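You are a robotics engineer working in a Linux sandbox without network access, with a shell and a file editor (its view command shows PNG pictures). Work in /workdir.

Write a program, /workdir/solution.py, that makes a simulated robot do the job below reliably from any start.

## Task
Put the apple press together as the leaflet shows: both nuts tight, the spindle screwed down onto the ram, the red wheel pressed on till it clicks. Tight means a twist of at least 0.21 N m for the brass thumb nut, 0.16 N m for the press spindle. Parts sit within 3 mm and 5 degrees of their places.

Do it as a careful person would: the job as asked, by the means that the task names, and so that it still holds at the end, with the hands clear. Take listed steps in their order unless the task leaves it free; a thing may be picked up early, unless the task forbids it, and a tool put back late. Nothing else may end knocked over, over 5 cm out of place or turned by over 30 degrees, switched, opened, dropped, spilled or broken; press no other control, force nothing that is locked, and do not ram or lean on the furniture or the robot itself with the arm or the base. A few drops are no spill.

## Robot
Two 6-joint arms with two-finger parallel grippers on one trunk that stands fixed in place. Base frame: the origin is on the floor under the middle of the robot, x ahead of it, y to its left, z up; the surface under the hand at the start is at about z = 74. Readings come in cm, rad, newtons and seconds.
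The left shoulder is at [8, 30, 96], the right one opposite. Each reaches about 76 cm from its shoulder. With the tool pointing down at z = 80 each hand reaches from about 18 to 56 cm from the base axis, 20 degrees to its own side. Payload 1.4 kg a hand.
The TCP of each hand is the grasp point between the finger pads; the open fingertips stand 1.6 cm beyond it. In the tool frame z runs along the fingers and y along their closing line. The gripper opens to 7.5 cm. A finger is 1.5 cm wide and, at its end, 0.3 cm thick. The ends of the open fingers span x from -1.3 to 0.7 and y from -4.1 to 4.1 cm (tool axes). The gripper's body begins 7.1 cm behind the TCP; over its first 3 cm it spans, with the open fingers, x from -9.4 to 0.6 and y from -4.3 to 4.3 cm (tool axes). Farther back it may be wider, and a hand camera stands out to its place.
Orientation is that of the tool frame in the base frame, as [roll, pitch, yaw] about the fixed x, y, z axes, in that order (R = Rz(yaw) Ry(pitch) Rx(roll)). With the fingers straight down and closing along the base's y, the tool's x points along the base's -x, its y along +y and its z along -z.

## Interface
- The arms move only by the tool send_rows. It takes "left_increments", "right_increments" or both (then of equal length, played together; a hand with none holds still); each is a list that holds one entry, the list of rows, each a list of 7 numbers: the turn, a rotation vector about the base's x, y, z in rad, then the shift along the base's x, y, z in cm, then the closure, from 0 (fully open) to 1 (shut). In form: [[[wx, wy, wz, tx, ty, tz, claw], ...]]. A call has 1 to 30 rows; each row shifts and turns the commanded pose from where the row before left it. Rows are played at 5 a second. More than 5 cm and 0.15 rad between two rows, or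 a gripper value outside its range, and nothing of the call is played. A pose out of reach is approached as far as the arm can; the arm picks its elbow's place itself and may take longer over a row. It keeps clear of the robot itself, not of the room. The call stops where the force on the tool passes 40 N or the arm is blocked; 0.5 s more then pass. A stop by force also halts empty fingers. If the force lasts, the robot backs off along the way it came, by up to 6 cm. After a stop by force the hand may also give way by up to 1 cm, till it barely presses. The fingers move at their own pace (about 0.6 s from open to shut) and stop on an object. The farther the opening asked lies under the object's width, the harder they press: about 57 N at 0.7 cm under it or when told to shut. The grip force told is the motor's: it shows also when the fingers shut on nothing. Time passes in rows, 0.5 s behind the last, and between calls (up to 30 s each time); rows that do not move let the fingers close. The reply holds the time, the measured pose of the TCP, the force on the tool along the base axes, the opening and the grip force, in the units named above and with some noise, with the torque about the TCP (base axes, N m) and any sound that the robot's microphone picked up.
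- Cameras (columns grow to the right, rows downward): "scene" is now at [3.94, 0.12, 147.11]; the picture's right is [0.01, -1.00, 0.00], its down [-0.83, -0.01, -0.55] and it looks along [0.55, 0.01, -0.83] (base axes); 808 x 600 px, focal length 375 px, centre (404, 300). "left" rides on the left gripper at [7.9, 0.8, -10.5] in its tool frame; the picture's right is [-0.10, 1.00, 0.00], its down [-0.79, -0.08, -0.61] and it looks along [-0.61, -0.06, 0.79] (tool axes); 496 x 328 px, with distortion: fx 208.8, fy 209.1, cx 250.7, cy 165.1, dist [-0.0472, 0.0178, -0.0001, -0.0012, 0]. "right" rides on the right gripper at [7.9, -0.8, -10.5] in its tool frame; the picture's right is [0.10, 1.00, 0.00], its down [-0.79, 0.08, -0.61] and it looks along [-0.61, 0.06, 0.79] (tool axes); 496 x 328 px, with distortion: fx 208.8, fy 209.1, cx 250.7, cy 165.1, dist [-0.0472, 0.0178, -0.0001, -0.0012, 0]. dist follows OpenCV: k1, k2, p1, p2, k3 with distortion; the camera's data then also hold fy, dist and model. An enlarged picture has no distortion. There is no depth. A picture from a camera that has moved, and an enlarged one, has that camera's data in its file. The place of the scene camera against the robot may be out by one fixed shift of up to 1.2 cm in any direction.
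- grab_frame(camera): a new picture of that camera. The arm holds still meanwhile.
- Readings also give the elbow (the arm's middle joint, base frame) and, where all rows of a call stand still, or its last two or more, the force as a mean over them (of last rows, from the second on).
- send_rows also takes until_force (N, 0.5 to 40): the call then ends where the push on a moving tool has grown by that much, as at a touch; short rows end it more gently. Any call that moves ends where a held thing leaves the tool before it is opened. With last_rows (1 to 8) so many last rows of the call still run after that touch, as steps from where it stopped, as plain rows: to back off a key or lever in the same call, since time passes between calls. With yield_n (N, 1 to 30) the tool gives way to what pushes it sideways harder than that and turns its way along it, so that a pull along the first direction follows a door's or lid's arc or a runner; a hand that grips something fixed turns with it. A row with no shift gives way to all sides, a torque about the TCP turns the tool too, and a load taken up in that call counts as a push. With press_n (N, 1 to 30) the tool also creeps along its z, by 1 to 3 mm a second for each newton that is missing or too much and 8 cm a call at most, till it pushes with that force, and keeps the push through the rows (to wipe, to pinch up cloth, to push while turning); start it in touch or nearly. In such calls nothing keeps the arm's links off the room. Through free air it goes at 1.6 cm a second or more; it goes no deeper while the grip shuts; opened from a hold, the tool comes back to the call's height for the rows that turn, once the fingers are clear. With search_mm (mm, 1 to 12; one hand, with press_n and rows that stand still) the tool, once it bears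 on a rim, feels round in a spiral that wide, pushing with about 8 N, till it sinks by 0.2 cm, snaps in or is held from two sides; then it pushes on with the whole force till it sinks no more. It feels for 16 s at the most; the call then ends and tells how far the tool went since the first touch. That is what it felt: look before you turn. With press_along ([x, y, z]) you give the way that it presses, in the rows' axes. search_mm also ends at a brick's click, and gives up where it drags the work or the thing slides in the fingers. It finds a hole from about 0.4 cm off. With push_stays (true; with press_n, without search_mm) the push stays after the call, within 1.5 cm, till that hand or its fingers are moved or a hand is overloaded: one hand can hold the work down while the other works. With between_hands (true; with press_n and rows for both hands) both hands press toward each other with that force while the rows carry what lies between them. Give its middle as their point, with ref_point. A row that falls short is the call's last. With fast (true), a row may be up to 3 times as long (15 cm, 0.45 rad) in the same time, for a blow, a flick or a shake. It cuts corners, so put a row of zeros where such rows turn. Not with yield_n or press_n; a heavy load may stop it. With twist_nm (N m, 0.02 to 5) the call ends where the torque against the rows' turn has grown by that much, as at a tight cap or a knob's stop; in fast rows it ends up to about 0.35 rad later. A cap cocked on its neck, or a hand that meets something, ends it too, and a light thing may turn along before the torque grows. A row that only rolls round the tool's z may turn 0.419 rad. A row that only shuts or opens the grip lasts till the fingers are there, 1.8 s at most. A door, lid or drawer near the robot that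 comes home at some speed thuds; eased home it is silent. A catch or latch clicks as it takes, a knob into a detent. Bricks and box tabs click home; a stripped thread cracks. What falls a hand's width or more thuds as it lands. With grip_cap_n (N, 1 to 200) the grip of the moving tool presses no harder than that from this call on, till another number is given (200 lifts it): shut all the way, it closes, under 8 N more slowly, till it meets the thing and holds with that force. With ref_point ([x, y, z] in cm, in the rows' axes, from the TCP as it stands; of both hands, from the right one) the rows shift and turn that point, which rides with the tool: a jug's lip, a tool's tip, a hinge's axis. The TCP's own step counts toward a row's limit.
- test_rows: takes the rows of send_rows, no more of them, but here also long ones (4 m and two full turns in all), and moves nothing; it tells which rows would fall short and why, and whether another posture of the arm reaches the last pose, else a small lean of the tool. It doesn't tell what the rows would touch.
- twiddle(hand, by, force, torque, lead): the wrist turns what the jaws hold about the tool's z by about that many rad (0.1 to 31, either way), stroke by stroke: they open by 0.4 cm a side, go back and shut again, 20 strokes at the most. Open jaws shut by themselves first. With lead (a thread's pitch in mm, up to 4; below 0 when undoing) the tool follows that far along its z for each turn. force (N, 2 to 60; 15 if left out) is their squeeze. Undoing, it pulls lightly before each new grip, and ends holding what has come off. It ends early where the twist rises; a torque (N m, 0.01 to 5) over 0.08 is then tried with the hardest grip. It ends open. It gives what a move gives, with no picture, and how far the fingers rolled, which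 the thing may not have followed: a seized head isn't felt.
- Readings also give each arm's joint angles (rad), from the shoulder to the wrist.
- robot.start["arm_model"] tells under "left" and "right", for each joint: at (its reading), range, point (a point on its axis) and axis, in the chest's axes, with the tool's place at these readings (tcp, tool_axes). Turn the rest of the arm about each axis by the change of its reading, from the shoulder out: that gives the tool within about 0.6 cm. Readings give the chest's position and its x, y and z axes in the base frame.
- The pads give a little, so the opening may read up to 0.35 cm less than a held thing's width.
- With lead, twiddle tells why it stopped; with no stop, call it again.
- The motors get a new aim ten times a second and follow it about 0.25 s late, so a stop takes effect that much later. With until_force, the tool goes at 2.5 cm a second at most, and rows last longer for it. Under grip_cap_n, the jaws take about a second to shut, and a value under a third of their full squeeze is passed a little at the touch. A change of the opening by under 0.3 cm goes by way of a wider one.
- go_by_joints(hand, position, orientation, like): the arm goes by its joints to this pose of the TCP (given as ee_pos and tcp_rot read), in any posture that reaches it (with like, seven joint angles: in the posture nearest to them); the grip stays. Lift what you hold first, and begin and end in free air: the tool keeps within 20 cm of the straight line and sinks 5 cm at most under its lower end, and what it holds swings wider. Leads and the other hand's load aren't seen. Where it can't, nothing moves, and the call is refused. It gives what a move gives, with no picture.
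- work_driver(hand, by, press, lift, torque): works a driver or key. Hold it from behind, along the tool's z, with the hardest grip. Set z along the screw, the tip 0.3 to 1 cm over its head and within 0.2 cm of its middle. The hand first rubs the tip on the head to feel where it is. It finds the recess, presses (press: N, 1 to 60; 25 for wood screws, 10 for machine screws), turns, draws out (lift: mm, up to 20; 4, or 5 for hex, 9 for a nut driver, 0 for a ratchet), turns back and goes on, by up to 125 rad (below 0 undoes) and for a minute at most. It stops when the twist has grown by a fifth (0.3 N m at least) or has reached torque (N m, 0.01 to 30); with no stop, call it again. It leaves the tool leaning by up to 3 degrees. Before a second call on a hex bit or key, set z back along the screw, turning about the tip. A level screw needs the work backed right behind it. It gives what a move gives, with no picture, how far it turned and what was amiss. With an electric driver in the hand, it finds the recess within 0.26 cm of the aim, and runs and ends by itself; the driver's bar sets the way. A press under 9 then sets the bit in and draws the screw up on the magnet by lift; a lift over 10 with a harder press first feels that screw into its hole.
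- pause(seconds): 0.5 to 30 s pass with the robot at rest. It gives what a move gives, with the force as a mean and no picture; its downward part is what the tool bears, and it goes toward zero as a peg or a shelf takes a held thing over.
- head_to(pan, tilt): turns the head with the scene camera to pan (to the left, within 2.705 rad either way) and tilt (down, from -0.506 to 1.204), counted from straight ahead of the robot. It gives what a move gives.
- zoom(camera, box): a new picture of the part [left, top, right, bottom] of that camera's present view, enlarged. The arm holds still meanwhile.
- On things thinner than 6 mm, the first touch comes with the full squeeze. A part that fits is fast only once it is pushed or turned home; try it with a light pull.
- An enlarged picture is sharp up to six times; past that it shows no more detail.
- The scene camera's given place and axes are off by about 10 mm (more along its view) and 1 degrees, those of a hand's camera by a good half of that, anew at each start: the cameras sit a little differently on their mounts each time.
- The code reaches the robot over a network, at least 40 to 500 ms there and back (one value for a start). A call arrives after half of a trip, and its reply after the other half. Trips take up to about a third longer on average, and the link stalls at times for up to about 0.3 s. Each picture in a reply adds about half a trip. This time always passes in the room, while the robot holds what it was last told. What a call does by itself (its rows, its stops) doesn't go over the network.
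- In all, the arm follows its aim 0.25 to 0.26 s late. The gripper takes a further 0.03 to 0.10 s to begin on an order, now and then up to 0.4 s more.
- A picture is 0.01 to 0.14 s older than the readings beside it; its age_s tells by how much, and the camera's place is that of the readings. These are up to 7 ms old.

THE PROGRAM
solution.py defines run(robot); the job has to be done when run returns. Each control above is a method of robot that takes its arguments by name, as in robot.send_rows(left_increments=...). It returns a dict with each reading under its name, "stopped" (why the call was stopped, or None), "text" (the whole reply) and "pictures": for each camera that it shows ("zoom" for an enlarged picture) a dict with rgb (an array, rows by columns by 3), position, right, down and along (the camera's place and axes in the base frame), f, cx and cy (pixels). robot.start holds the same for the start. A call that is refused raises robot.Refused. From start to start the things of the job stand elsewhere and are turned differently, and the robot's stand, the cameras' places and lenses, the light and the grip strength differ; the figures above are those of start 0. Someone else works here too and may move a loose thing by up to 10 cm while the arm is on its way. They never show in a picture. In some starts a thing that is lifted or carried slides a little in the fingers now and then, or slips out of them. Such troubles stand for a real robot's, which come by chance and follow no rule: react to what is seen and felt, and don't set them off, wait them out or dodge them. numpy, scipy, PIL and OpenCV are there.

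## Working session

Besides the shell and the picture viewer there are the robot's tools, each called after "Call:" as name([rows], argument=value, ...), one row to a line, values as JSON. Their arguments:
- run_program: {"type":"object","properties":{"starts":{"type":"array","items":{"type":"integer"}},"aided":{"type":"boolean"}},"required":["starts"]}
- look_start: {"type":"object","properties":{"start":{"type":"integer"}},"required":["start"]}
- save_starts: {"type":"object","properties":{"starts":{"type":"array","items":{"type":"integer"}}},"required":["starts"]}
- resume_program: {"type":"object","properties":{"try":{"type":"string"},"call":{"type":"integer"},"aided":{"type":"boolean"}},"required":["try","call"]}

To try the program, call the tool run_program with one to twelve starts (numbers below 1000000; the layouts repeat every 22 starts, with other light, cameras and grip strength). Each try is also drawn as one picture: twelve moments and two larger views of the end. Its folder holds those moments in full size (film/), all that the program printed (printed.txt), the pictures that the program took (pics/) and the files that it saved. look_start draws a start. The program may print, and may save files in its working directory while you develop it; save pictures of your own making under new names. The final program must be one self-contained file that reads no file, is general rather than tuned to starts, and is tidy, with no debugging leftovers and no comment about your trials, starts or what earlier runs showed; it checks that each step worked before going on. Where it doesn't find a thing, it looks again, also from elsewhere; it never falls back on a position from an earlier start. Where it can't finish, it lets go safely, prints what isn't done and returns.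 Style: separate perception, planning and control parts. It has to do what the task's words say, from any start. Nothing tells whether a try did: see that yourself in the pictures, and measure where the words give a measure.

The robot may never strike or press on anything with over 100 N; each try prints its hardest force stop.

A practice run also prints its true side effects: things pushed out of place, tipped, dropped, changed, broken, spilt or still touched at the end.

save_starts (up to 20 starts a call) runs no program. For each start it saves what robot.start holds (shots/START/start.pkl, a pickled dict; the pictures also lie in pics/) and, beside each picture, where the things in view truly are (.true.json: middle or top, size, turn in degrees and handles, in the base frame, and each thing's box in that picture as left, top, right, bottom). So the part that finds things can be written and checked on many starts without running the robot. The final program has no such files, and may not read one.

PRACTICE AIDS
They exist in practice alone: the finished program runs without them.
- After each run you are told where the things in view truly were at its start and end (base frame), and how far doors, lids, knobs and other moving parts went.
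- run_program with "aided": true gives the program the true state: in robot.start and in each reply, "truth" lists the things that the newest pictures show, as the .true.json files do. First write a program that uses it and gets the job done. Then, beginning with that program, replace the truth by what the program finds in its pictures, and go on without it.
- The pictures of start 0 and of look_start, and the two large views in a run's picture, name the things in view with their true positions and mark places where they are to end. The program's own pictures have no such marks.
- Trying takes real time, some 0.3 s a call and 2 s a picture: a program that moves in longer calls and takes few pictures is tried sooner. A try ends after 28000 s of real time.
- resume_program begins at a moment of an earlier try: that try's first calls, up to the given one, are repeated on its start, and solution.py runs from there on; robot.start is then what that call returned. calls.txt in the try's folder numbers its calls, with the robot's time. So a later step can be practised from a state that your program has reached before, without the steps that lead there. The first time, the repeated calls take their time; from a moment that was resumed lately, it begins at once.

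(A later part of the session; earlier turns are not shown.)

```bash
cd /workdir && wc -l src/*.py && cat src/10_geometry.py src/20_solids.py src/30_kinematics.py
```

```text
   80 src/10_geometry.py
  171 src/20_solids.py
   81 src/30_kinematics.py
  272 src/40_edges.py
  154 src/50_models.py
   66 src/55_world.py
  155 src/57_search.py
   90 src/60_calibration.py
  225 src/70_arm.py
   72 src/75_sight.py
   85 src/77_survey.py
  117 src/80_routes.py
  166 src/82_grasps.py
   37 src/84_seats.py
   97 src/85_moves.py
  178 src/87_handling.py
 2046 total
import functools
import itertools

import cv2
import numpy as np
from scipy.linalg import block_diag
from scipy.spatial import ConvexHull
from scipy.spatial.transform import Rotation

# =============================================================================
# Geometry. Lengths are in cm, angles in rad, poses are 4 x 4 matrices.
# =============================================================================

X, Y, Z = np.eye(3)
DEG = np.pi / 180


def unit(v):
    v = np.asarray(v, float)
    return v / np.maximum(np.linalg.norm(v, axis=-1, keepdims=True), 1e-12)


def rot(vector):
    """Rotation matrix of a rotation vector."""
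    return Rotation.from_rotvec(np.array(vector, float)).as_matrix()


def rotvec(matrix):
    return Rotation.from_matrix(np.array(matrix)).as_rotvec()


def pose(position=(0, 0, 0), rotation=None):
    result = np.eye(4)
    result[:3, 3] = position
    if rotation is not None:
        result[:3, :3] = rotation
    return result


def upright(x, y, z, yaw=0.0):
    return pose((x, y, z), rot(Z * yaw))


def inv(p):
    return pose(-p[:3, :3].T @ p[:3, 3], p[:3, :3].T)


def apply(p, points):
    return np.asarray(points, float) @ p[:3, :3].T + p[:3, 3]


def shifted(p, offset):
    return pose(offset) @ p


def turned(p, vector, about):
    """The pose turned by a rotation vector about a point."""
    r = rot(vector)
    return pose(np.asarray(about) - r @ about, r) @ p


def step_between(a, b):
    """Turn and shift, in base axes, that lead from pose a to pose b."""
    return np.concatenate([rotvec(b[:3, :3] @ a[:3, :3].T), b[:3, 3] - a[:3, 3]])


def stepped(p, step):
    return pose(p[:3, 3] + step[3:], rot(step[:3]) @ p[:3, :3])


def yaw_of(p):
    return np.arctan2(p[1, 0], p[0, 0])


def tilt_of(p):
    return np.arccos(np.clip(p[2, 2], -1, 1))


def wrap(angle, period=2 * np.pi):
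    return (angle + period / 2) % period - period / 2


# =============================================================================
# Solids and bodies
# =============================================================================

RED, WOOD, BRASS, STEEL, BLACK, ROBOT, TABLE, ROOM = range(8)


class Solid:
    """A convex piece or a tube, in the frame of the body that it belongs to."""

    def __init__(self, material, low, high, at):
        self.material = material
        self.at = np.eye(4) if at is None else at
        self.from_body = inv(self.at)
        self.centre = apply(self.at, (np.asarray(low) + high) / 2)
        self.reach = np.linalg.norm(np.asarray(high) - low) / 2
        corners = apply(self.at, list(itertools.product(*zip(low, high))))
        self.low, self.high = corners.min(0), corners.max(0)


class Hull(Solid):
    """The convex hull of some corners."""

    def __init__(self, material, corners, at=None):
        self.corners = np.array(corners, float)
        super().__init__(material, self.corners.min(0), self.corners.max(0), at)
        planes = ConvexHull(self.corners).equations
        self.planes = planes[np.sort(np.unique(planes.round(5) + 0.0, axis=0, return_index=True)[1])]
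        touches = np.abs(self.corners @ self.planes[:, :3].T + self.planes[:, 3]) < 1e-4
        self.sides = [(i, j) for i, j in itertools.combinations(range(len(self.corners)), 2)
                      if np.sum(touches[i] & touches[j]) >= 2]

    def distance(self, points):
        return (apply(self.from_body, points) @ self.planes[:, :3].T + self.planes[:, 3]).max(-1)

    def hit(self, eye, rays):
        """Distance along each ray to the surface (inf for a miss) and the normal there."""
        normals = self.planes[:, :3] @ self.at[:3, :3].T
        height = self.planes[:, :3] @ apply(self.from_body, eye) + self.planes[:, 3]
        slope = rays @ normals.T
        t = -height / np.where(np.abs(slope) < 1e-9, 1e-9, slope)
        entering = np.where(slope <= -1e-9, t, -np.inf)
        enter, leave = entering.max(1), np.where(slope > -1e-9, t, np.inf).min(1)
        return np.where((enter < leave) & (enter > 0), enter, np.inf), normals[entering.argmax(1)]

    def edges(self, eye, spacing):
        """Points along the edges, and the edges' directions."""
        points, tangents = [], []
        for i, j in self.sides:
            side = self.corners[j] - self.corners[i]
            count = int(np.linalg.norm(side) / spacing + 0.3)
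            points.append(self.corners[i] + np.outer((np.arange(count) + 0.5) / max(count, 1), side))
            tangents.append(np.tile(unit(side), (count, 1)))
        return apply(self.at, np.vstack(points)), np.vstack(tangents) @ self.at[:3, :3].T


class Tube(Solid):
    """A cylinder along z, with or without a bore."""

    def __init__(self, material, radius, bottom, top, bore=0.0, at=None):
        super().__init__(material, (-radius, -radius, bottom), (radius, radius, top), at)
        self.radius, self.bore, self.bottom, self.top = radius, bore, bottom, top
        self.reach = np.hypot(radius, (top - bottom) / 2)

    def distance(self, points):
        p = apply(self.from_body, points)
        r = np.hypot(p[..., 0], p[..., 1])
        side = np.maximum(r - self.radius, self.bore - r) if self.bore else r - self.radius
        ends = np.maximum(p[..., 2] - self.top, self.bottom - p[..., 2])
        return np.where((side > 0) & (ends > 0), np.hypot(side, ends), np.maximum(side, ends))

    def hit(self, eye, rays):
        eye, rays = apply(self.from_body, eye), rays @ self.at[:3, :3]
        above = eye[2] > self.top
        t = ((self.top if above else self.bottom) - eye[2]) / np.where(rays[:, 2] == 0, 1e-9, rays[:, 2])
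        r = np.linalg.norm(eye[:2] + t[:, None] * rays[:, :2], axis=1)
        best = np.where((t > 0) & (r < self.radius) & (r >= self.bore), t, np.inf)
        normals = np.tile(Z if above else -Z, (len(rays), 1))
        a, b = np.maximum(np.sum(rays[:, :2] ** 2, 1), 1e-12), rays[:, :2] @ eye[:2]
        for radius, sign in ((self.radius, 1), (self.bore, -1))[:2 if self.bore else 1]:
            square = b ** 2 - a * (eye[:2] @ eye[:2] - radius ** 2)
            t = (-b - sign * np.sqrt(np.maximum(square, 0))) / a
            p = eye + t[:, None] * rays
            nearer = (square > 0) & (t > 0) & (t < best) & (p[:, 2] > self.bottom) & (p[:, 2] < self.top)
            best[nearer] = t[nearer]
            normals[nearer] = sign * p[nearer] * (1, 1, 0) / radius
        return best, normals @ self.at[:3, :3].T

    def edges(self, eye, spacing):
        eye = apply(self.from_body, eye)
        points, tangents = [], []
        for radius in (self.radius, self.bore)[:2 if self.bore else 1]:
            ring = circle(1, max(8, int(2 * np.pi * radius / spacing)))
            for height in (self.bottom, self.top):
                points.append(radius * ring + height * Z)
                tangents.append(np.cross(Z, ring))
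        count = int((self.top - self.bottom) / spacing + 0.3)
        away = np.hypot(eye[0], eye[1])
        for sign in (-1, 1) if away > self.radius and count else ():
            angle = np.arctan2(eye[1], eye[0]) + sign * np.arccos(self.radius / away)
            heights = self.bottom + (np.arange(count) + 0.5) / count * (self.top - self.bottom)
            points.append(self.radius * heading(angle) + np.outer(heights, Z))
            tangents.append(np.tile(Z, (count, 1)))
        return apply(self.at, np.vstack(points)), np.vstack(tangents) @ self.at[:3, :3].T


def heading(angle):
    return np.stack([np.cos(angle), np.sin(angle), np.zeros_like(angle)], -1)


def circle(radius, count, start=0.0):
    return radius * heading(start + np.arange(count) * 2 * np.pi / count)


def prism(material, outline, bottom, top, at=None):
    return Hull(material, [(p[0], p[1], z) for z in (bottom, top) for p in outline], at)


def box(material, xs, ys, zs, at=None):
    return Hull(material, list(itertools.product(xs, ys, zs)), at)


def rod(a, b, radius):
    """A round bar of unknown colour from a to b."""
    along = unit(b - a)
    across = unit(np.cross(along, (0.31, 0.83, 0.46)))
    at = pose(a, np.column_stack([across, np.cross(along, across), along]))
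    return Tube(ROOM, radius, -radius, np.linalg.norm(b - a) + radius, at=at)


class Body:
    """A rigid thing: its solids, its pose in its parent's frame and the covariance of that pose."""

    def __init__(self, name, solids, local=None, parent=None, cov=None):
        self.name, self.solids, self.parent = name, solids, parent
        self.local = np.eye(4) if local is None else local
        self.cov = cov

    @property
    def pose(self):
        return self.local if self.parent is None else self.parent.pose @ self.local

    @property
    def position(self):
        return self.pose[:3, 3]

    def bounds(self):
        """Middle and half sizes of a box along the base's axes that holds the body."""
        low, high = np.min([s.low for s in self.solids], 0), np.max([s.high for s in self.solids], 0)
        return apply(self.pose, (low + high) / 2), np.abs(self.pose[:3, :3]) @ (high - low) / 2

    def lineage(self):
        return [self] + (self.parent.lineage() if self.parent else [])

    def attach(self, parent):
        """Hand the body over to another parent without moving it."""
        where = self.pose
        self.parent = parent
        self.local = where if parent is None else inv(parent.pose) @ where


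def corners_of(body):
    middle, reach = body.bounds()
    return middle + reach * np.array(list(itertools.product((-1, 1), repeat=3)))


def spread(turn, shift):
    """Covariance of a pose from its standard deviations in degrees and cm."""
    return np.diag(np.concatenate([np.ones(3) * np.asarray(turn) * DEG, np.ones(3) * shift]) ** 2)


# =============================================================================
# Arm kinematics
# =============================================================================

class Chain:
    """Closed-form kinematics of one arm.

    The six angles are: azimuth, shoulder, elbow, wrist pitch, wrist yaw and
    roll, each counted the same way for both arms.
    """

    SHOULDER_OUT, UPPER, FORE, FORE_BEND = 2.0, 26.4, 25.224, 0.2402
    WRIST, HAND, CRANK = 7.4, 16.63, 4.4

    def __init__(self, model, chest):
        self.origin = np.array([*model["point"][0][:2], model["point"][1][2]]) + chest
        azimuth_sign = np.sign(model["axis"][0][2])
        ranges = np.array(model["range"])[[0, 1, 3, 4, 5, 6]]
        ranges[0] = np.sort(ranges[0] * azimuth_sign)
        ranges[4] -= np.pi / 2
        self.low, self.high = ranges.T

    def frames(self, q):
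        """Origins of the six joints and rotations of the links behind them."""
        q = np.asarray(q, float)

        def about(axis, angle):
            return rot(np.multiply.outer(angle, axis))

        r1 = about(Z, q[..., 0])
        r2 = r1 @ about(Y, q[..., 1])
        r3 = r2 @ about(Y, q[..., 2])
        r4 = r3 @ about(Y, q[..., 3])
        r5 = r4 @ about(-X, q[..., 4])
        r6 = r5 @ about(Z, q[..., 5])
        shoulder = self.origin + self.SHOULDER_OUT * r1[..., 0]
        elbow = shoulder + self.UPPER * r2[..., 2]
        wrist = elbow + r3 @ (self.FORE * np.array([-np.sin(self.FORE_BEND), 0, np.cos(self.FORE_BEND)]))
        flange = wrist + self.WRIST * r4[..., 2]
        origin = np.broadcast_to(self.origin, shoulder.shape)
        return (origin, shoulder, elbow, wrist, flange, flange), (r1, r2, r3, r4, r5, r6)

    def forward(self, q):
        points, rotations = self.frames(q)
        tool = np.zeros(np.shape(q)[:-1] + (4, 4))
        tool[..., :3, :3] = rotations[5]
        tool[..., :3, 3] = points[5] + rotations[5] @ np.array([self.CRANK, 0, self.HAND])
        tool[..., 3, 3] = 1
        return tool

    def inverse(self, tool):
        """Angles for tool poses, and how far the elbow keeps from being stretched (below 0: out of reach)."""
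        x, z = tool[..., :3, 0], tool[..., :3, 2]
        flange = tool[..., :3, 3] - self.CRANK * x - self.HAND * z - self.origin
        azimuth = np.arctan2(flange[..., 1], flange[..., 0])
        c, s = np.cos(azimuth), np.sin(azimuth)
        yaw = np.arcsin(np.clip(-s * z[..., 0] + c * z[..., 1], -1, 1))
        pitch = np.arctan2(c * z[..., 0] + s * z[..., 1], z[..., 2]) % (2 * np.pi)
        out = np.hypot(flange[..., 0], flange[..., 1]) - self.SHOULDER_OUT - self.WRIST * np.sin(pitch)
        up = flange[..., 2] - self.WRIST * np.cos(pitch)
        cosine = (out ** 2 + up ** 2 - self.UPPER ** 2 - self.FORE ** 2) / (2 * self.UPPER * self.FORE)
        bend = np.arccos(np.clip(cosine, -1, 1))
        shoulder = np.arctan2(out, up) - np.arctan2(self.FORE * np.sin(bend), self.UPPER + self.FORE * np.cos(bend))
        elbow = bend + self.FORE_BEND
        x0 = np.stack([c * np.cos(pitch), s * np.cos(pitch), -np.sin(pitch)], -1)
        roll = np.arctan2(np.sum(np.cross(x0, x) * z, -1), np.sum(x0 * x, -1))
        q = np.stack([azimuth, shoulder, elbow, pitch - shoulder - elbow, yaw, roll], -1)
        return q, np.where(cosine < 1, 0.5 * (bend - 0.2), 0.9 - cosine)

    def margin(self, q):
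        """How far joint angles keep from their limits."""
        return np.minimum(q - self.low, self.high - q).min(-1)

    def jacobian(self, q):
        """Turn and shift of the tool for a unit turn of each joint."""
        points, r = self.frames(q)
        axes = np.array([Z, r[1][:, 1], r[2][:, 1], r[3][:, 1], -r[4][:, 0], r[5][:, 2]])
        lever = self.forward(q)[:3, 3] - np.array(points)
        return np.hstack([axes, np.cross(axes, lever)]).T
```

```bash
cd /workdir && cat src/40_edges.py src/50_models.py src/55_world.py
```

```text
# =============================================================================
# Perception: fitting the models' edges to pictures
# =============================================================================

def ramp(value, low, high):
    return np.clip((value - low) / (high - low), 0, 1)


def material_odds(rgb):
    """How well each colour suits each material (first axis), from 0 to 1."""
    r, g, b = np.moveaxis(rgb, -1, 0)
    value = np.maximum(np.maximum(r, g), b)
    coloured = ramp((r - b) / (value + 0.06), 0.15, 0.3)
    yellowish = ramp((g - b) / np.maximum(r - b, 0.02), 0.2, 0.36)
    dark = ramp(value, 0.42, 0.24) * (1 - coloured)
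    wood = coloured * yellowish
    red = np.maximum(coloured * (1 - yellowish), ramp(value, 0.14, 0.08))
    return np.stack([red, wood, np.maximum(wood, 0.5 * dark), 1 - 0.85 * coloured, np.maximum(dark, ramp(value, 0.3, 0.15)),
                     dark, (1 - coloured) * ramp(value, 0.1, 0.3), np.full_like(r, 0.8)])


class Camera(Body):
    """A camera, with the gains that make the table look plain grey in its pictures."""

    def __init__(self, name, picture, where, parent=None):
        super().__init__(name, [], where, parent, spread(0.7, 0.7))
        self.f, self.centre = picture["f"], np.array([picture["cx"], picture["cy"]])
        self.size = np.array(np.shape(picture["rgb"])[1::-1], float)
        self.gain = np.ones(3)

    def frame_round(self, points, border, zoom):
        """The box to enlarge, by zoom at the most, so as to see some points with a border in cm."""
        seen = apply(inv(self.pose), points)
        pixels = np.vstack([(seen[:, :2] + sign * border) * self.f / np.maximum(seen[:, 2:], 3) for sign in (-1, 1)])
        low, high = (np.clip(corner + self.centre, 0, self.size) for corner in (pixels.min(0), pixels.max(0)))
        half = np.clip(np.max((high - low) / self.size), 1 / zoom, 1) * self.size / 2
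        middle = np.clip((low + high) / 2, half, self.size - half)
        return [*(middle - half), *(middle + half)]

    def balance(self, view, table_points):
        colours = view.sample(view.project(table_points[view.shows(table_points)])[0][None])[0]
        change = 0.76 / np.median(colours[colours.sum(1) >= np.percentile(colours.sum(1), 40)], 0)
        self.gain = self.gain * change
        view.image *= change.astype(np.float32)


def camera_pose(picture):
    u, _, vt = np.linalg.svd(np.column_stack([picture["right"], picture["down"], picture["along"]]))
    return pose(picture["position"], u @ vt)


class View:
    """One picture without distortion, and the camera body that it was taken from."""

    def __init__(self, picture, camera):
        self.image = np.asarray(picture["rgb"], np.float32) * (camera.gain / 255).astype(np.float32)
        self.f = float(picture["f"])
        self.centre = np.array([picture["cx"], picture["cy"]], float) - 0.5
        self.size = np.array(self.image.shape[1::-1])
        self.camera = camera

    def project(self, points):
        """Pixels and depths of points."""
        p = apply(inv(self.camera.pose), points)
        return self.centre + self.f * p[..., :2] / np.maximum(p[..., 2:], 1e-3), p[..., 2]

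    def rays(self, pixels):
        flat = (np.asarray(pixels, float) - self.centre) / self.f
        return unit(np.concatenate([flat, np.ones(flat.shape[:-1] + (1,))], -1)) @ self.camera.pose[:3, :3].T

    def on_plane(self, pixels, height):
        eye, rays = self.camera.position, self.rays(pixels)
        return eye + rays * ((height - eye[2]) / np.minimum(rays[..., 2], -1e-3))[..., None]

    def shows(self, points, border=4):
        pixels, depth = self.project(points)
        return (depth > 2) & np.all((pixels > border) & (pixels < self.size - 1 - border), -1)

    def sample(self, pixels):
        flat = pixels.reshape(len(pixels), -1, 2).astype(np.float32)
        colours = cv2.remap(self.image, flat[..., 0], flat[..., 1], cv2.INTER_LINEAR, borderMode=cv2.BORDER_REPLICATE)
        return colours.reshape(pixels.shape[:-1] + (3,))


def cast(bodies, eye, rays):
    """Distance, material, normal and body number of what each ray meets first."""
    depth, material = np.full(len(rays), np.inf), np.full(len(rays), ROOM)
    normal, owner = np.zeros((len(rays), 3)), np.full(len(rays), -1)
    for number, body in enumerate(bodies):
        if not body.solids:
            continue
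        where = body.pose
        local_eye, local_rays = apply(inv(where), eye), rays @ where[:3, :3]
        offsets = np.array([s.centre for s in body.solids]) - local_eye
        limits = np.sum(offsets ** 2, 1) - np.array([s.reach for s in body.solids]) ** 2
        near = (local_rays @ offsets.T > np.sqrt(np.maximum(limits, 0))) | (limits < 0)
        for k in np.flatnonzero(near.any(0)):
            chosen = np.flatnonzero(near[:, k])
            t, normals = body.solids[k].hit(local_eye, local_rays[chosen])
            first = t < depth[chosen]
            chosen = chosen[first]
            depth[chosen], normal[chosen] = t[first], normals[first] @ where[:3, :3].T
            material[chosen], owner[chosen] = body.solids[k].material, number
    return depth, material, normal, owner


class Edges:
    """The edge points of some bodies that a view should show, with what lies on their two sides."""

    def __init__(self, view, targets, bodies, spacing):
        eye = view.camera.position
        points, tangents, owner = [], [], []
        for number, body in enumerate(targets):
            local_eye = apply(inv(body.pose), eye)
            for solid in body.solids:
                step = max(spacing * np.linalg.norm(solid.centre - local_eye) / view.f, 0.15)
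                p, t = solid.edges(local_eye, step)
                points.append(apply(body.pose, p))
                tangents.append(t @ body.pose[:3, :3].T)
                owner.append(np.full(len(p), number))
        points, tangents, owner = np.vstack(points), np.vstack(tangents), np.concatenate(owner)
        sight = unit(points - eye)
        keep = np.flatnonzero(view.shows(points) & (np.abs(np.sum(sight * tangents, 1)) < 0.98))
        length = np.linalg.norm(points[keep] - eye, axis=1)
        keep = keep[cast(bodies, eye, sight[keep])[0] > length - 0.08]
        across = unit(np.cross(sight[keep], tangents[keep]))
        sides = [cast(bodies, eye, unit(sight[keep] + sign * 1.6 / view.f * across)) for sign in (-1, 1)]
        (depth_a, material_a, normal_a, _), (depth_b, material_b, normal_b, _) = sides
        length = np.linalg.norm(points[keep] - eye, axis=1)
        gap = np.abs(np.minimum(depth_a, 1e3) - np.minimum(depth_b, 1e3))
        real = (material_a != material_b) | (np.sum(normal_a * normal_b, 1) < 0.6) | (gap > 1.5)
        real &= np.minimum(depth_a, depth_b) > length - 1.2
        self.index = keep[real]
        self.points, self.owner = points[self.index], owner[self.index]
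        self.materials = np.stack([material_a[real], material_b[real]], 1)
        self.pixels, self.depth = view.project(self.points)
        along = unit(view.project(self.points + 0.01 * tangents[self.index])[0] - self.pixels)
        self.normals = along[:, ::-1] * (1, -1)
        ahead = view.project(self.points + 0.01 * across[real])[0] - self.pixels
        self.normals *= np.sign(np.sum(ahead * self.normals, 1))[:, None]
        scale = view.f / self.depth[:, None]
        slant = np.sum(self.normals * (self.pixels - view.centre), 1, keepdims=True) / view.f
        self.gradient = (scale * np.hstack([self.normals, -slant])) @ view.camera.pose[:3, :3].T

    def search(self, view, reach, count=4):
        """Offsets and weights of the likeliest picture edges within reach pixels across each point."""
        steps = np.arange(-reach - 3, reach + 4)
        line = self.pixels[:, None] + steps[:, None] * self.normals[:, None]
        along = 1.3 * self.normals[:, None, ::-1] * (1, -1)
        colours = (view.sample(line - along) + view.sample(line) + view.sample(line + along)) / 3
        change = np.linalg.norm(colours[:, 2:] - colours[:, :-2], axis=-1)
        before, middle, after = change[:, 1:-3], change[:, 2:-2], change[:, 3:-1]
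        odds = material_odds(colours)
        rows = np.arange(len(line))
        first, second = odds[self.materials[:, 0], rows], odds[self.materials[:, 1], rows]
        suits = (0.04 + 0.96 * np.maximum(first[:, :-6], first[:, 1:-5])) \
            * (0.04 + 0.96 * np.maximum(second[:, 6:], second[:, 5:-1]))
        faint = 0.03 + 0.05 * colours[:, 3:-3].mean(-1)
        inside = np.all((line[:, 3:-3] > 1) & (line[:, 3:-3] < view.size - 2), -1)
        weight = middle ** 2 / (middle ** 2 + (2 * faint) ** 2) * suits * inside \
            * ((middle >= before) & (middle > after) & (middle > 0.6 * faint))
        offset = steps[3:-3] + 0.5 * (before - after) / np.minimum(before - 2 * middle + after, -1e-6)
        best = np.argsort(-weight, 1)[:, :count]
        weights = np.take_along_axis(weight, best, 1)
        return np.where(weights > 0, np.take_along_axis(offset, best, 1), 0), weights


class Fit:
    """Moves the free bodies, within their covariances, till the targets' edges meet those in the views."""

    OUTLIER = 0.06
    REDUNDANCY = 6.0

    def __init__(self, views, targets, bodies, free, passes=3, seek=True):
        self.views, self.targets, self.bodies, self.free = views, targets, bodies, free
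        self.start = [body.local for body in free]
        self.root = block_diag(*[np.linalg.cholesky(body.cov + 1e-12 * np.eye(6)) for body in free])
        self.state = np.zeros(len(self.root))
        self.cov = np.eye(len(self.root))
        self.support = {body: 0.0 for body in targets}
        self.seen = {body: 0 for body in targets}
        self.random = np.random.default_rng(0)
        doubt = np.eye(len(self.root)) * seek
        for turn in range(passes):
            if not self._measure(doubt, 9 if turn == 0 else 6):
                break
            self.state = self._seek(doubt) if seek and turn == 0 else self._settle(self.state, (3, 2, 1.4, 1, 1, 1))
            self._place()
            self._judge()
            doubt = 4 * self.cov + 0.01 * seek * np.eye(len(self.root))

    def _measure(self, doubt, spacing):
        """Linearise every edge point's offset and look for picture edges near it."""
        parts = []
        for view in self.views:
            edges = Edges(view, self.targets, self.bodies, spacing)
            if len(edges.points) < 3:
                continue
            jacobian = np.hstack([self._slopes(view, edges, body) for body in self.free]) @ self.root
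            deviation = np.sqrt(np.sum(jacobian @ doubt * jacobian, 1))
            reach = int(np.clip(3 * np.percentile(deviation, 80) + 3, 5, 90))
            offsets, weights = edges.search(view, reach, 7 if reach > 12 else 3)
            noise = np.hypot(0.5, 0.025 * view.f / edges.depth)
            parts.append((jacobian, offsets + (jacobian @ self.state)[:, None], weights, noise, edges.owner))
        if parts:
            width = max(part[1].shape[1] for part in parts)
            self.jacobian, self.noise, self.owner = (np.concatenate([p[k] for p in parts]) for k in (0, 3, 4))
            self.offsets, self.weights = (
                np.vstack([np.pad(p[k], ((0, 0), (0, width - p[k].shape[1]))) for p in parts]) for k in (1, 2))
        return bool(parts)

    def _slopes(self, view, edges, body):
        moves = np.array([body in target.lineage() for target in self.targets], float)[edges.owner]
        moves -= body in view.camera.lineage()
        axes = np.eye(3) if body.parent is None else body.parent.pose[:3, :3]
        turning = np.cross(edges.points - body.position, edges.gradient)
        return moves[:, None] * np.hstack([turning @ axes, edges.gradient @ axes])

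    def _matches(self, state, width):
        errors = self.offsets - (self.jacobian @ state)[:, None]
        return errors, self.weights * np.exp(-0.5 * (errors / width[:, None]) ** 2)

    def _score(self, state):
        matches = self._matches(state, 1.5 * self.noise)[1].max(1)
        return np.sum(np.log1p(matches / self.OUTLIER)) / self.REDUNDANCY - 0.5 * state @ state

    def _settle(self, state, widths):
        for width in widths:
            sigma = self.noise * width
            errors, matches = self._matches(state, 1.5 * sigma)
            shares = matches / (self.OUTLIER + matches.sum(1, keepdims=True)) / (sigma ** 2 * self.REDUNDANCY)[:, None]
            self.information = (self.jacobian.T * shares.sum(1)) @ self.jacobian + np.eye(len(state))
            state = state + np.linalg.solve(self.information, self.jacobian.T @ np.sum(shares * errors, 1) - state)
        return state

    def _seek(self, doubt):
        """Try many states at random, and settle the most promising ones."""
        rows = self.random.permutation(len(self.noise))[:300]
        jacobian, offsets, weights = self.jacobian[rows], self.offsets[rows], self.weights[rows]
        width = np.maximum(0.2 * np.linalg.norm(jacobian, axis=1), 1.5 * self.noise[rows])
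        states = self.random.standard_normal((1200, len(self.state))) * self.random.uniform(0.4, 1.4, (1200, 1))
        for shrink in (0.25, 0.12, 0):
            errors = ((offsets - (states @ jacobian.T)[..., None]) / width[:, None]).astype(np.float32)
            scores = np.log1p((weights * np.exp(-0.5 * errors ** 2)).max(2) / 0.2).sum(1) - 0.5 * np.sum(states ** 2, 1)
            best = states[np.argsort(-scores)[:12]]
            states = np.vstack([best, np.repeat(best, 30, 0) + shrink * self.random.standard_normal((360, len(doubt)))])
            width = np.maximum(0.6 * width, 1.5 * self.noise[rows])
        coarse = max(np.median(width / self.noise[rows]), 2)
        schedule = np.concatenate([np.geomspace(coarse, 1, 8), [1, 1]])
        settled = [self._settle(state, schedule) for state in [self.state, *best[:8]]]
        return self._settle(max(settled, key=self._score), (1,))

    def _place(self):
        for body, start, step in zip(self.free, self.start, (self.root @ self.state).reshape(-1, 6)):
            body.local = stepped(start, step)

    def _judge(self):
        self.cov = np.linalg.inv(self.information)
        found = self._matches(self.state, 2 * self.noise)[1].max(1) > 0.12
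        for number, body in enumerate(self.targets):
            own = found[self.owner == number]
            self.seen[body], self.support[body] = int(own.sum()), float(own.sum() / max(len(own), 1))

    def covariance(self, body):
        k = 6 * self.free.index(body)
        return (self.root @ self.cov @ self.root.T)[k:k + 6, k:k + 6]

    def undo(self):
        for body, start in zip(self.free, self.start):
            body.local = start


# =============================================================================
# Shapes of the parts (origin: middle of the underside) and of the grippers
# =============================================================================

TABLE_TOP = 74.0
RING_TOP, POCKET_FLOOR, POCKET_RADIUS = 6.0, 4.0, 5.6
POST_Y, POST_TOP, STUD_TOP = 10.8, 17.5, 21.7
STAVE_LENGTH, HOOP_HEIGHT, BEAM_HEIGHT, BUSH_TOP = 10.0, 1.6, 2.6, 3.2
RAM_HEIGHT, NUT_HEIGHT, HEX_BOTTOM, HEX_TOP, PIN_TOP = 9.8, 1.5, 7.3, 8.95, 10.3
LEAFLET_LEAN = pose((0, 0, 0.2), rot(Y * 31 * DEG))
LEAFLET_REDS = [(16.3, 4.6), (15.3, 5), (14.3, 4.6), (-12.6, 5.7), (-12.6, 4.2), (-11.9, 5), (-13.3, 5), (-8.9, 6.4), (-8.9, 3.4),
                (-16.3, 6.4), (-16.3, 3.4), (2.6, 8), (0.3, 2.5), (4.8, 3.9), (13.2, 20), (17.9, 21.6), (15.3, 20.5)]
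RACK_SLOTS = [(x, y, 0.6) for x in (-5.2, 0, 5.2) for y in (-6.3, -2.1, 2.1, 6.3)]


def press_frame():
    """Tray, spout, feet and posts of the base."""
    solids = [Tube(RED, 8.58, 3.0, 5.2, 8.1), Tube(RED, 8.2, 3.0, 3.6), box(RED, (-11.6, -8.1), (-1.08, 1.08), (3.3, 4.68))]
    for side in (-1, 1):
        at = pose((0, side * POST_Y, 0))
        solids += [Tube(STEEL, 0.79, 3.73, POST_TOP - 0.04, at=at), Tube(STEEL, 0.36, POST_TOP - 0.04, STUD_TOP - 0.04, at=at),
                   box(RED, (-1.85, 1.85), (side * 8.1, side * 12.54), (0, 3.73)),
                   box(RED, (-6.89, 6.89), (side * 9.29, side * 12.54), (0, 0.63))]
    return solids


def press_ring():
    """The ring of twelve pockets round the steel plate."""
    top, slope, slot = RING_TOP - 0.05, np.tan(15 * DEG), 1.235
    solids = [prism(STEEL, circle(5.08 / np.cos(15 * DEG), 12, 15 * DEG), top - 0.05, top),
              prism(RED, circle(5.07 / np.cos(15 * DEG), 12, 15 * DEG), 3.5, top - 0.05)]
    wall = [(r, side * slope * r) for r in (6.14, 6.76) for side in (-1, 1)]
    wedge = [(slot / slope, slot), (6.16, slot), rot(Z * 30 * DEG) @ (6.16, -slot, 0)]
    for number in range(12):
        solids += [prism(RED, outline, 3.5, top, upright(0, 0, 0, number * 30 * DEG)) for outline in (wall, wedge)]
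    return solids


def hoop_solids(material, lip=None):
    top = HOOP_HEIGHT - 0.07
    solids = [Tube(material, 6.61, 0, top, 6.35)]
    solids += [box(material, (side * 6.56, side * 9.0), (-0.48, 0.48), (0, top)) for side in (-1, 1)]
    return solids + ([Tube(material, 6.59, top - 0.1, top - 0.001, lip)] if lip else [])


def beam_solids():
    top = BEAM_HEIGHT - 0.05
    holes = [Tube(BLACK, 0.47, top, top + 0.005, at=pose((side * POST_Y, 0, 0))) for side in (-1, 1)]
    return [box(WOOD, (-12.8, 12.8), (-1.8, 1.8), (0, top)), Tube(BRASS, 1.48, top, BUSH_TOP - 0.08, 0.775)] + holes


SHAPES = {
    "table": [box(TABLE, (15, 110), (-85, 85), (-4, 0))],
    "press": press_frame() + press_ring(),
    "leaflet": [box(ROOM, (0, 0.3), (-21, 21), (0, 30), LEAFLET_LEAN)],
    "rack": [box(WOOD, (-7.17, 7.17), (-9.24, 9.24), (0, 2.79))],
    "block": [box(WOOD, (-2.2, 2.2), (-2.2, 2.2), (0, 3.3)), Tube(BLACK, 0.65, 3.3, 3.305)],
    "stave": [box(WOOD, (-0.5, 0.5), (-1.2, 1.2), (0, STAVE_LENGTH))],
    "black hoop": hoop_solids(BLACK),
    "flanged hoop": hoop_solids(STEEL, 5.2),
    "ram": [Tube(WOOD, 4.89, 0, 1.4), Tube(WOOD, 1.48, 1.4, 9.2), Tube(BRASS, 1.16, 9.2, RAM_HEIGHT - 0.08)],
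    "beam": beam_solids(),
    "nut": [Tube(BRASS, 1.555, 0.25, NUT_HEIGHT, 0.42)],
    "spindle": [Tube(STEEL, 0.54, 0, 3.4), Tube(STEEL, 0.68, 3.4, HEX_BOTTOM),
                prism(STEEL, circle(1.38 / np.cos(30 * DEG), 6), HEX_BOTTOM, HEX_TOP - 0.04),
                Tube(STEEL, 0.45, HEX_TOP - 0.04, PIN_TOP - 0.06)],
    "wheel": [Tube(RED, 3.98, 0, 0.79), Tube(RED, 1.59, 0.79, 2.36)],
}
BULK = {"press": press_frame() + [Tube(RED, 6.95, 0, RING_TOP)],
        "leaflet": [Hull(ROOM, [(x, y, z) for y in (-21.5, 21.5) for x, z in ((-0.7, 0), (15, 26.8), (17, 26.8), (17, 0))])]}
# The least turn about its upright axis after which a thing looks the same; 0 for a round one.
PERIODS = {"press": 360 * DEG, "leaflet": 360 * DEG, "rack": 180 * DEG, "block": 90 * DEG, "stave": 180 * DEG,
           "black hoop": 180 * DEG, "flanged hoop": 180 * DEG, "beam": 180 * DEG, "spindle": 60 * DEG, "ram": 0, "nut": 0, "wheel": 0}
WEIGHTS = {"stave": 0.17, "black hoop": 1.8, "flanged hoop": 2.1, "ram": 1.3, "beam": 2.0, "nut": 0.9, "spindle": 1.5, "wheel": 1.5}

# Cross-sections of a finger: z, inner y, outer y, front x inside and outside, back x.
FINGER = np.array([(1.5, 0.0, 0.288, 0.7, 0.74, -0.49), (-1.0, 0.057, 0.75, 0.91, 0.65, -2.68),
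                   (-5.47, 0.38, 2.547, 0.894, 0.69, -6.85), (-6.32, 0.514, 2.35, 0.62, 0.75, -8.7)])
ROLL_AXIS = -4.4
CAMERA_BOX = np.array([9.05, 0.9, -11.95])


def finger_solids(sign):
    sections = [[(front, sign * inner, z), (edge, sign * outer, z), (back, sign * inner, z), (back + 0.03, sign * outer * 0.97, z)]
                for z, inner, outer, front, edge, back in FINGER]
    return [Hull(ROBOT, a + b) for a, b in zip(sections, sections[1:])]


def carriage_solids(sign, in_front):
    slide = (-1.75, 0.62) if in_front else (-9.4, -7.0)
    return [box(ROBOT, (-8.7, 0.62), (sign * 0.5, sign * 2.35), (-7.5, -6.32)),
            box(ROBOT, slide, (-sign * 3.48, sign * 0.5), (-7.5, -6.32))]


def palm_solids(side):
    return [box(ROBOT, (-9.3, 0.3), (-4.15, 4.15), (-9.0, -7.4)), Tube(ROBOT, 2.85, -19, -9, at=pose((ROLL_AXIS, 0, 0))),
            box(ROBOT, (-9.45, -6.9), (-1.45, 1.45), (-12, -9)),
            Tube(ROBOT, 1.6, -1.6, 1.6, at=pose(CAMERA_BOX * (1, side, 1))),
            rod(np.array([-1, 0.2 * side, -12]), CAMERA_BOX * (1, side, 1), 0.7)]


class Outline:
    """Spheres that stand for a moving thing in clearance checks."""

    def __init__(self, spheres):
        spheres = np.array(spheres, float).reshape(-1, 4)
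        self.points, self.radii = spheres[:, :3], spheres[:, 3]

    def __add__(self, other):
        return Outline(np.column_stack([np.vstack([self.points, other.points]), np.append(self.radii, other.radii)]))

    def moved(self, where):
        return Outline(np.column_stack([apply(where, self.points), self.radii]))

    def grown(self, margin):
        return Outline(np.column_stack([self.points, self.radii + margin]))


def string_of(a, b, radius, spacing):
    """Spheres in a row from a to b."""
    count = int(np.ceil(np.linalg.norm(np.subtract(b, a)) / spacing)) + 1
    return [(*point, radius) for point in np.linspace(a, b, count)]


@functools.lru_cache(maxsize=None)
def gripper_outline(side, width):
    """The gripper at an opening. The parts far from the fingertips carry a wider margin."""
    spheres = []
    for z in (1.38, 0.9, 0.4, -0.1, -0.6, -1.2, -1.9, -2.7, -3.6, -4.5, -5.4, -6.8):
        inner, outer, front, _, back = (np.interp(-z, -FINGER[:, 0], FINGER[:, k]) for k in range(1, 6))
        radius = (outer - inner) / 2
        for sign in (-1, 1):
            y = sign * (width / 2 + inner + radius)
            spheres += string_of((front - 0.7 * radius, y, z), (back + 0.7 * radius, y, z),
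                                 radius + 0.04 * max(-z - 1, 0), max(1.3 * radius, 0.45))
    slide = max(4.15, width / 2 + 2.3) - 1.0
    for x in (-8.5, -6.4, -4.4, -2.4, -0.3):
        spheres += string_of((x, -3.2, -8.0), (x, 3.2, -8.0), 1.5, 1.7)
    for x in (-8.5, -0.3):
        spheres += string_of((x, -slide, -7.2), (x, slide, -7.2), 1.3, 1.3)
    camera = CAMERA_BOX * (1, side, 1)
    spheres += string_of((ROLL_AXIS, 0, -11), (ROLL_AXIS, 0, -17), 3.6, 2.1) + [(-8.2, 0, -10.6, 2.6), (*camera, 2.2)]
    return Outline(spheres + string_of((-1, 0.2 * side, -12), camera, 1.1, 1.3))


@functools.lru_cache(maxsize=None)
def part_outline(kind):
    eye = np.array([0, 0, 1e3])
    points = np.vstack([solid.edges(eye, 0.9)[0] for solid in SHAPES[kind]])
    if kind in ("ram", "spindle"):
        points = np.vstack([points, [sphere[:3] for sphere in string_of((0, 0, 0), (0, 0, 9), 0, 1)]])
    return Outline(np.column_stack([points, np.zeros(len(points))]))


# =============================================================================
# The world model
# =============================================================================

STAVE_PLAY = 0.15


class Setback(Exception):
    """A step did not go as planned; it may be tried again after a fresh look."""


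class Part(Body):
    """One thing on the table."""

    def __init__(self, kind, where, name=None, cov=None):
        super().__init__(name or kind, SHAPES.get(kind, []), where, cov=cov)
        self.kind = kind
        self.fitted = False


def distances(body, points, limit):
    """Distance from each point to a body; where it is more than limit, only that is certain."""
    solids = BULK.get(body.name, body.solids)
    local = apply(inv(body.pose), points)
    low, high = np.min([s.low for s in solids], 0), np.max([s.high for s in solids], 0)
    result = np.maximum(low - local, local - high).max(1)
    near = np.flatnonzero(result < limit)
    if len(near):
        result[near] = np.min([solid.distance(local[near]) for solid in solids], 0)
    return result + (STAVE_PLAY if body.name == "stave" else 0)


def clearance(obstacles, points, radii, enough=3.0):
    """The least gap between the obstacles and each set of spheres (points: sets x spheres x 3)."""
    flat = points.reshape(-1, 3)
    radii = np.broadcast_to(radii, points.shape[:-1]).ravel()
    gaps = np.full(len(flat), float(enough))
    floor = flat[:, 2] - radii - enough
    for body in obstacles:
        middle, reach = body.bounds()
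        near = np.flatnonzero(floor < middle[2] + reach[2])
        near = near[np.all(np.abs(flat[near, :2] - middle[:2]) < reach[:2] + (radii[near] + enough)[:, None], 1)]
        if len(near):
            gaps[near] = np.minimum(gaps[near], distances(body, flat[near], radii[near] + enough) - radii[near])
    return gaps.reshape(points.shape[:-1]).min(-1)


class World:
    """Everything that is known to stand on the table."""

    def __init__(self):
        self.table = Part("table", pose(Z * TABLE_TOP))
        self.parts = []
        self.screens = []

    def all(self, kind):
        return [part for part in self.parts if part.kind == kind]

    def one(self, kind):
        return next(iter(self.all(kind)), None)

    def obstacles(self, *except_for):
        """The bodies that stand still, that is, are in no hand."""
        return [body for body in self.screens + self.parts if body.parent is None and body not in except_for]
```

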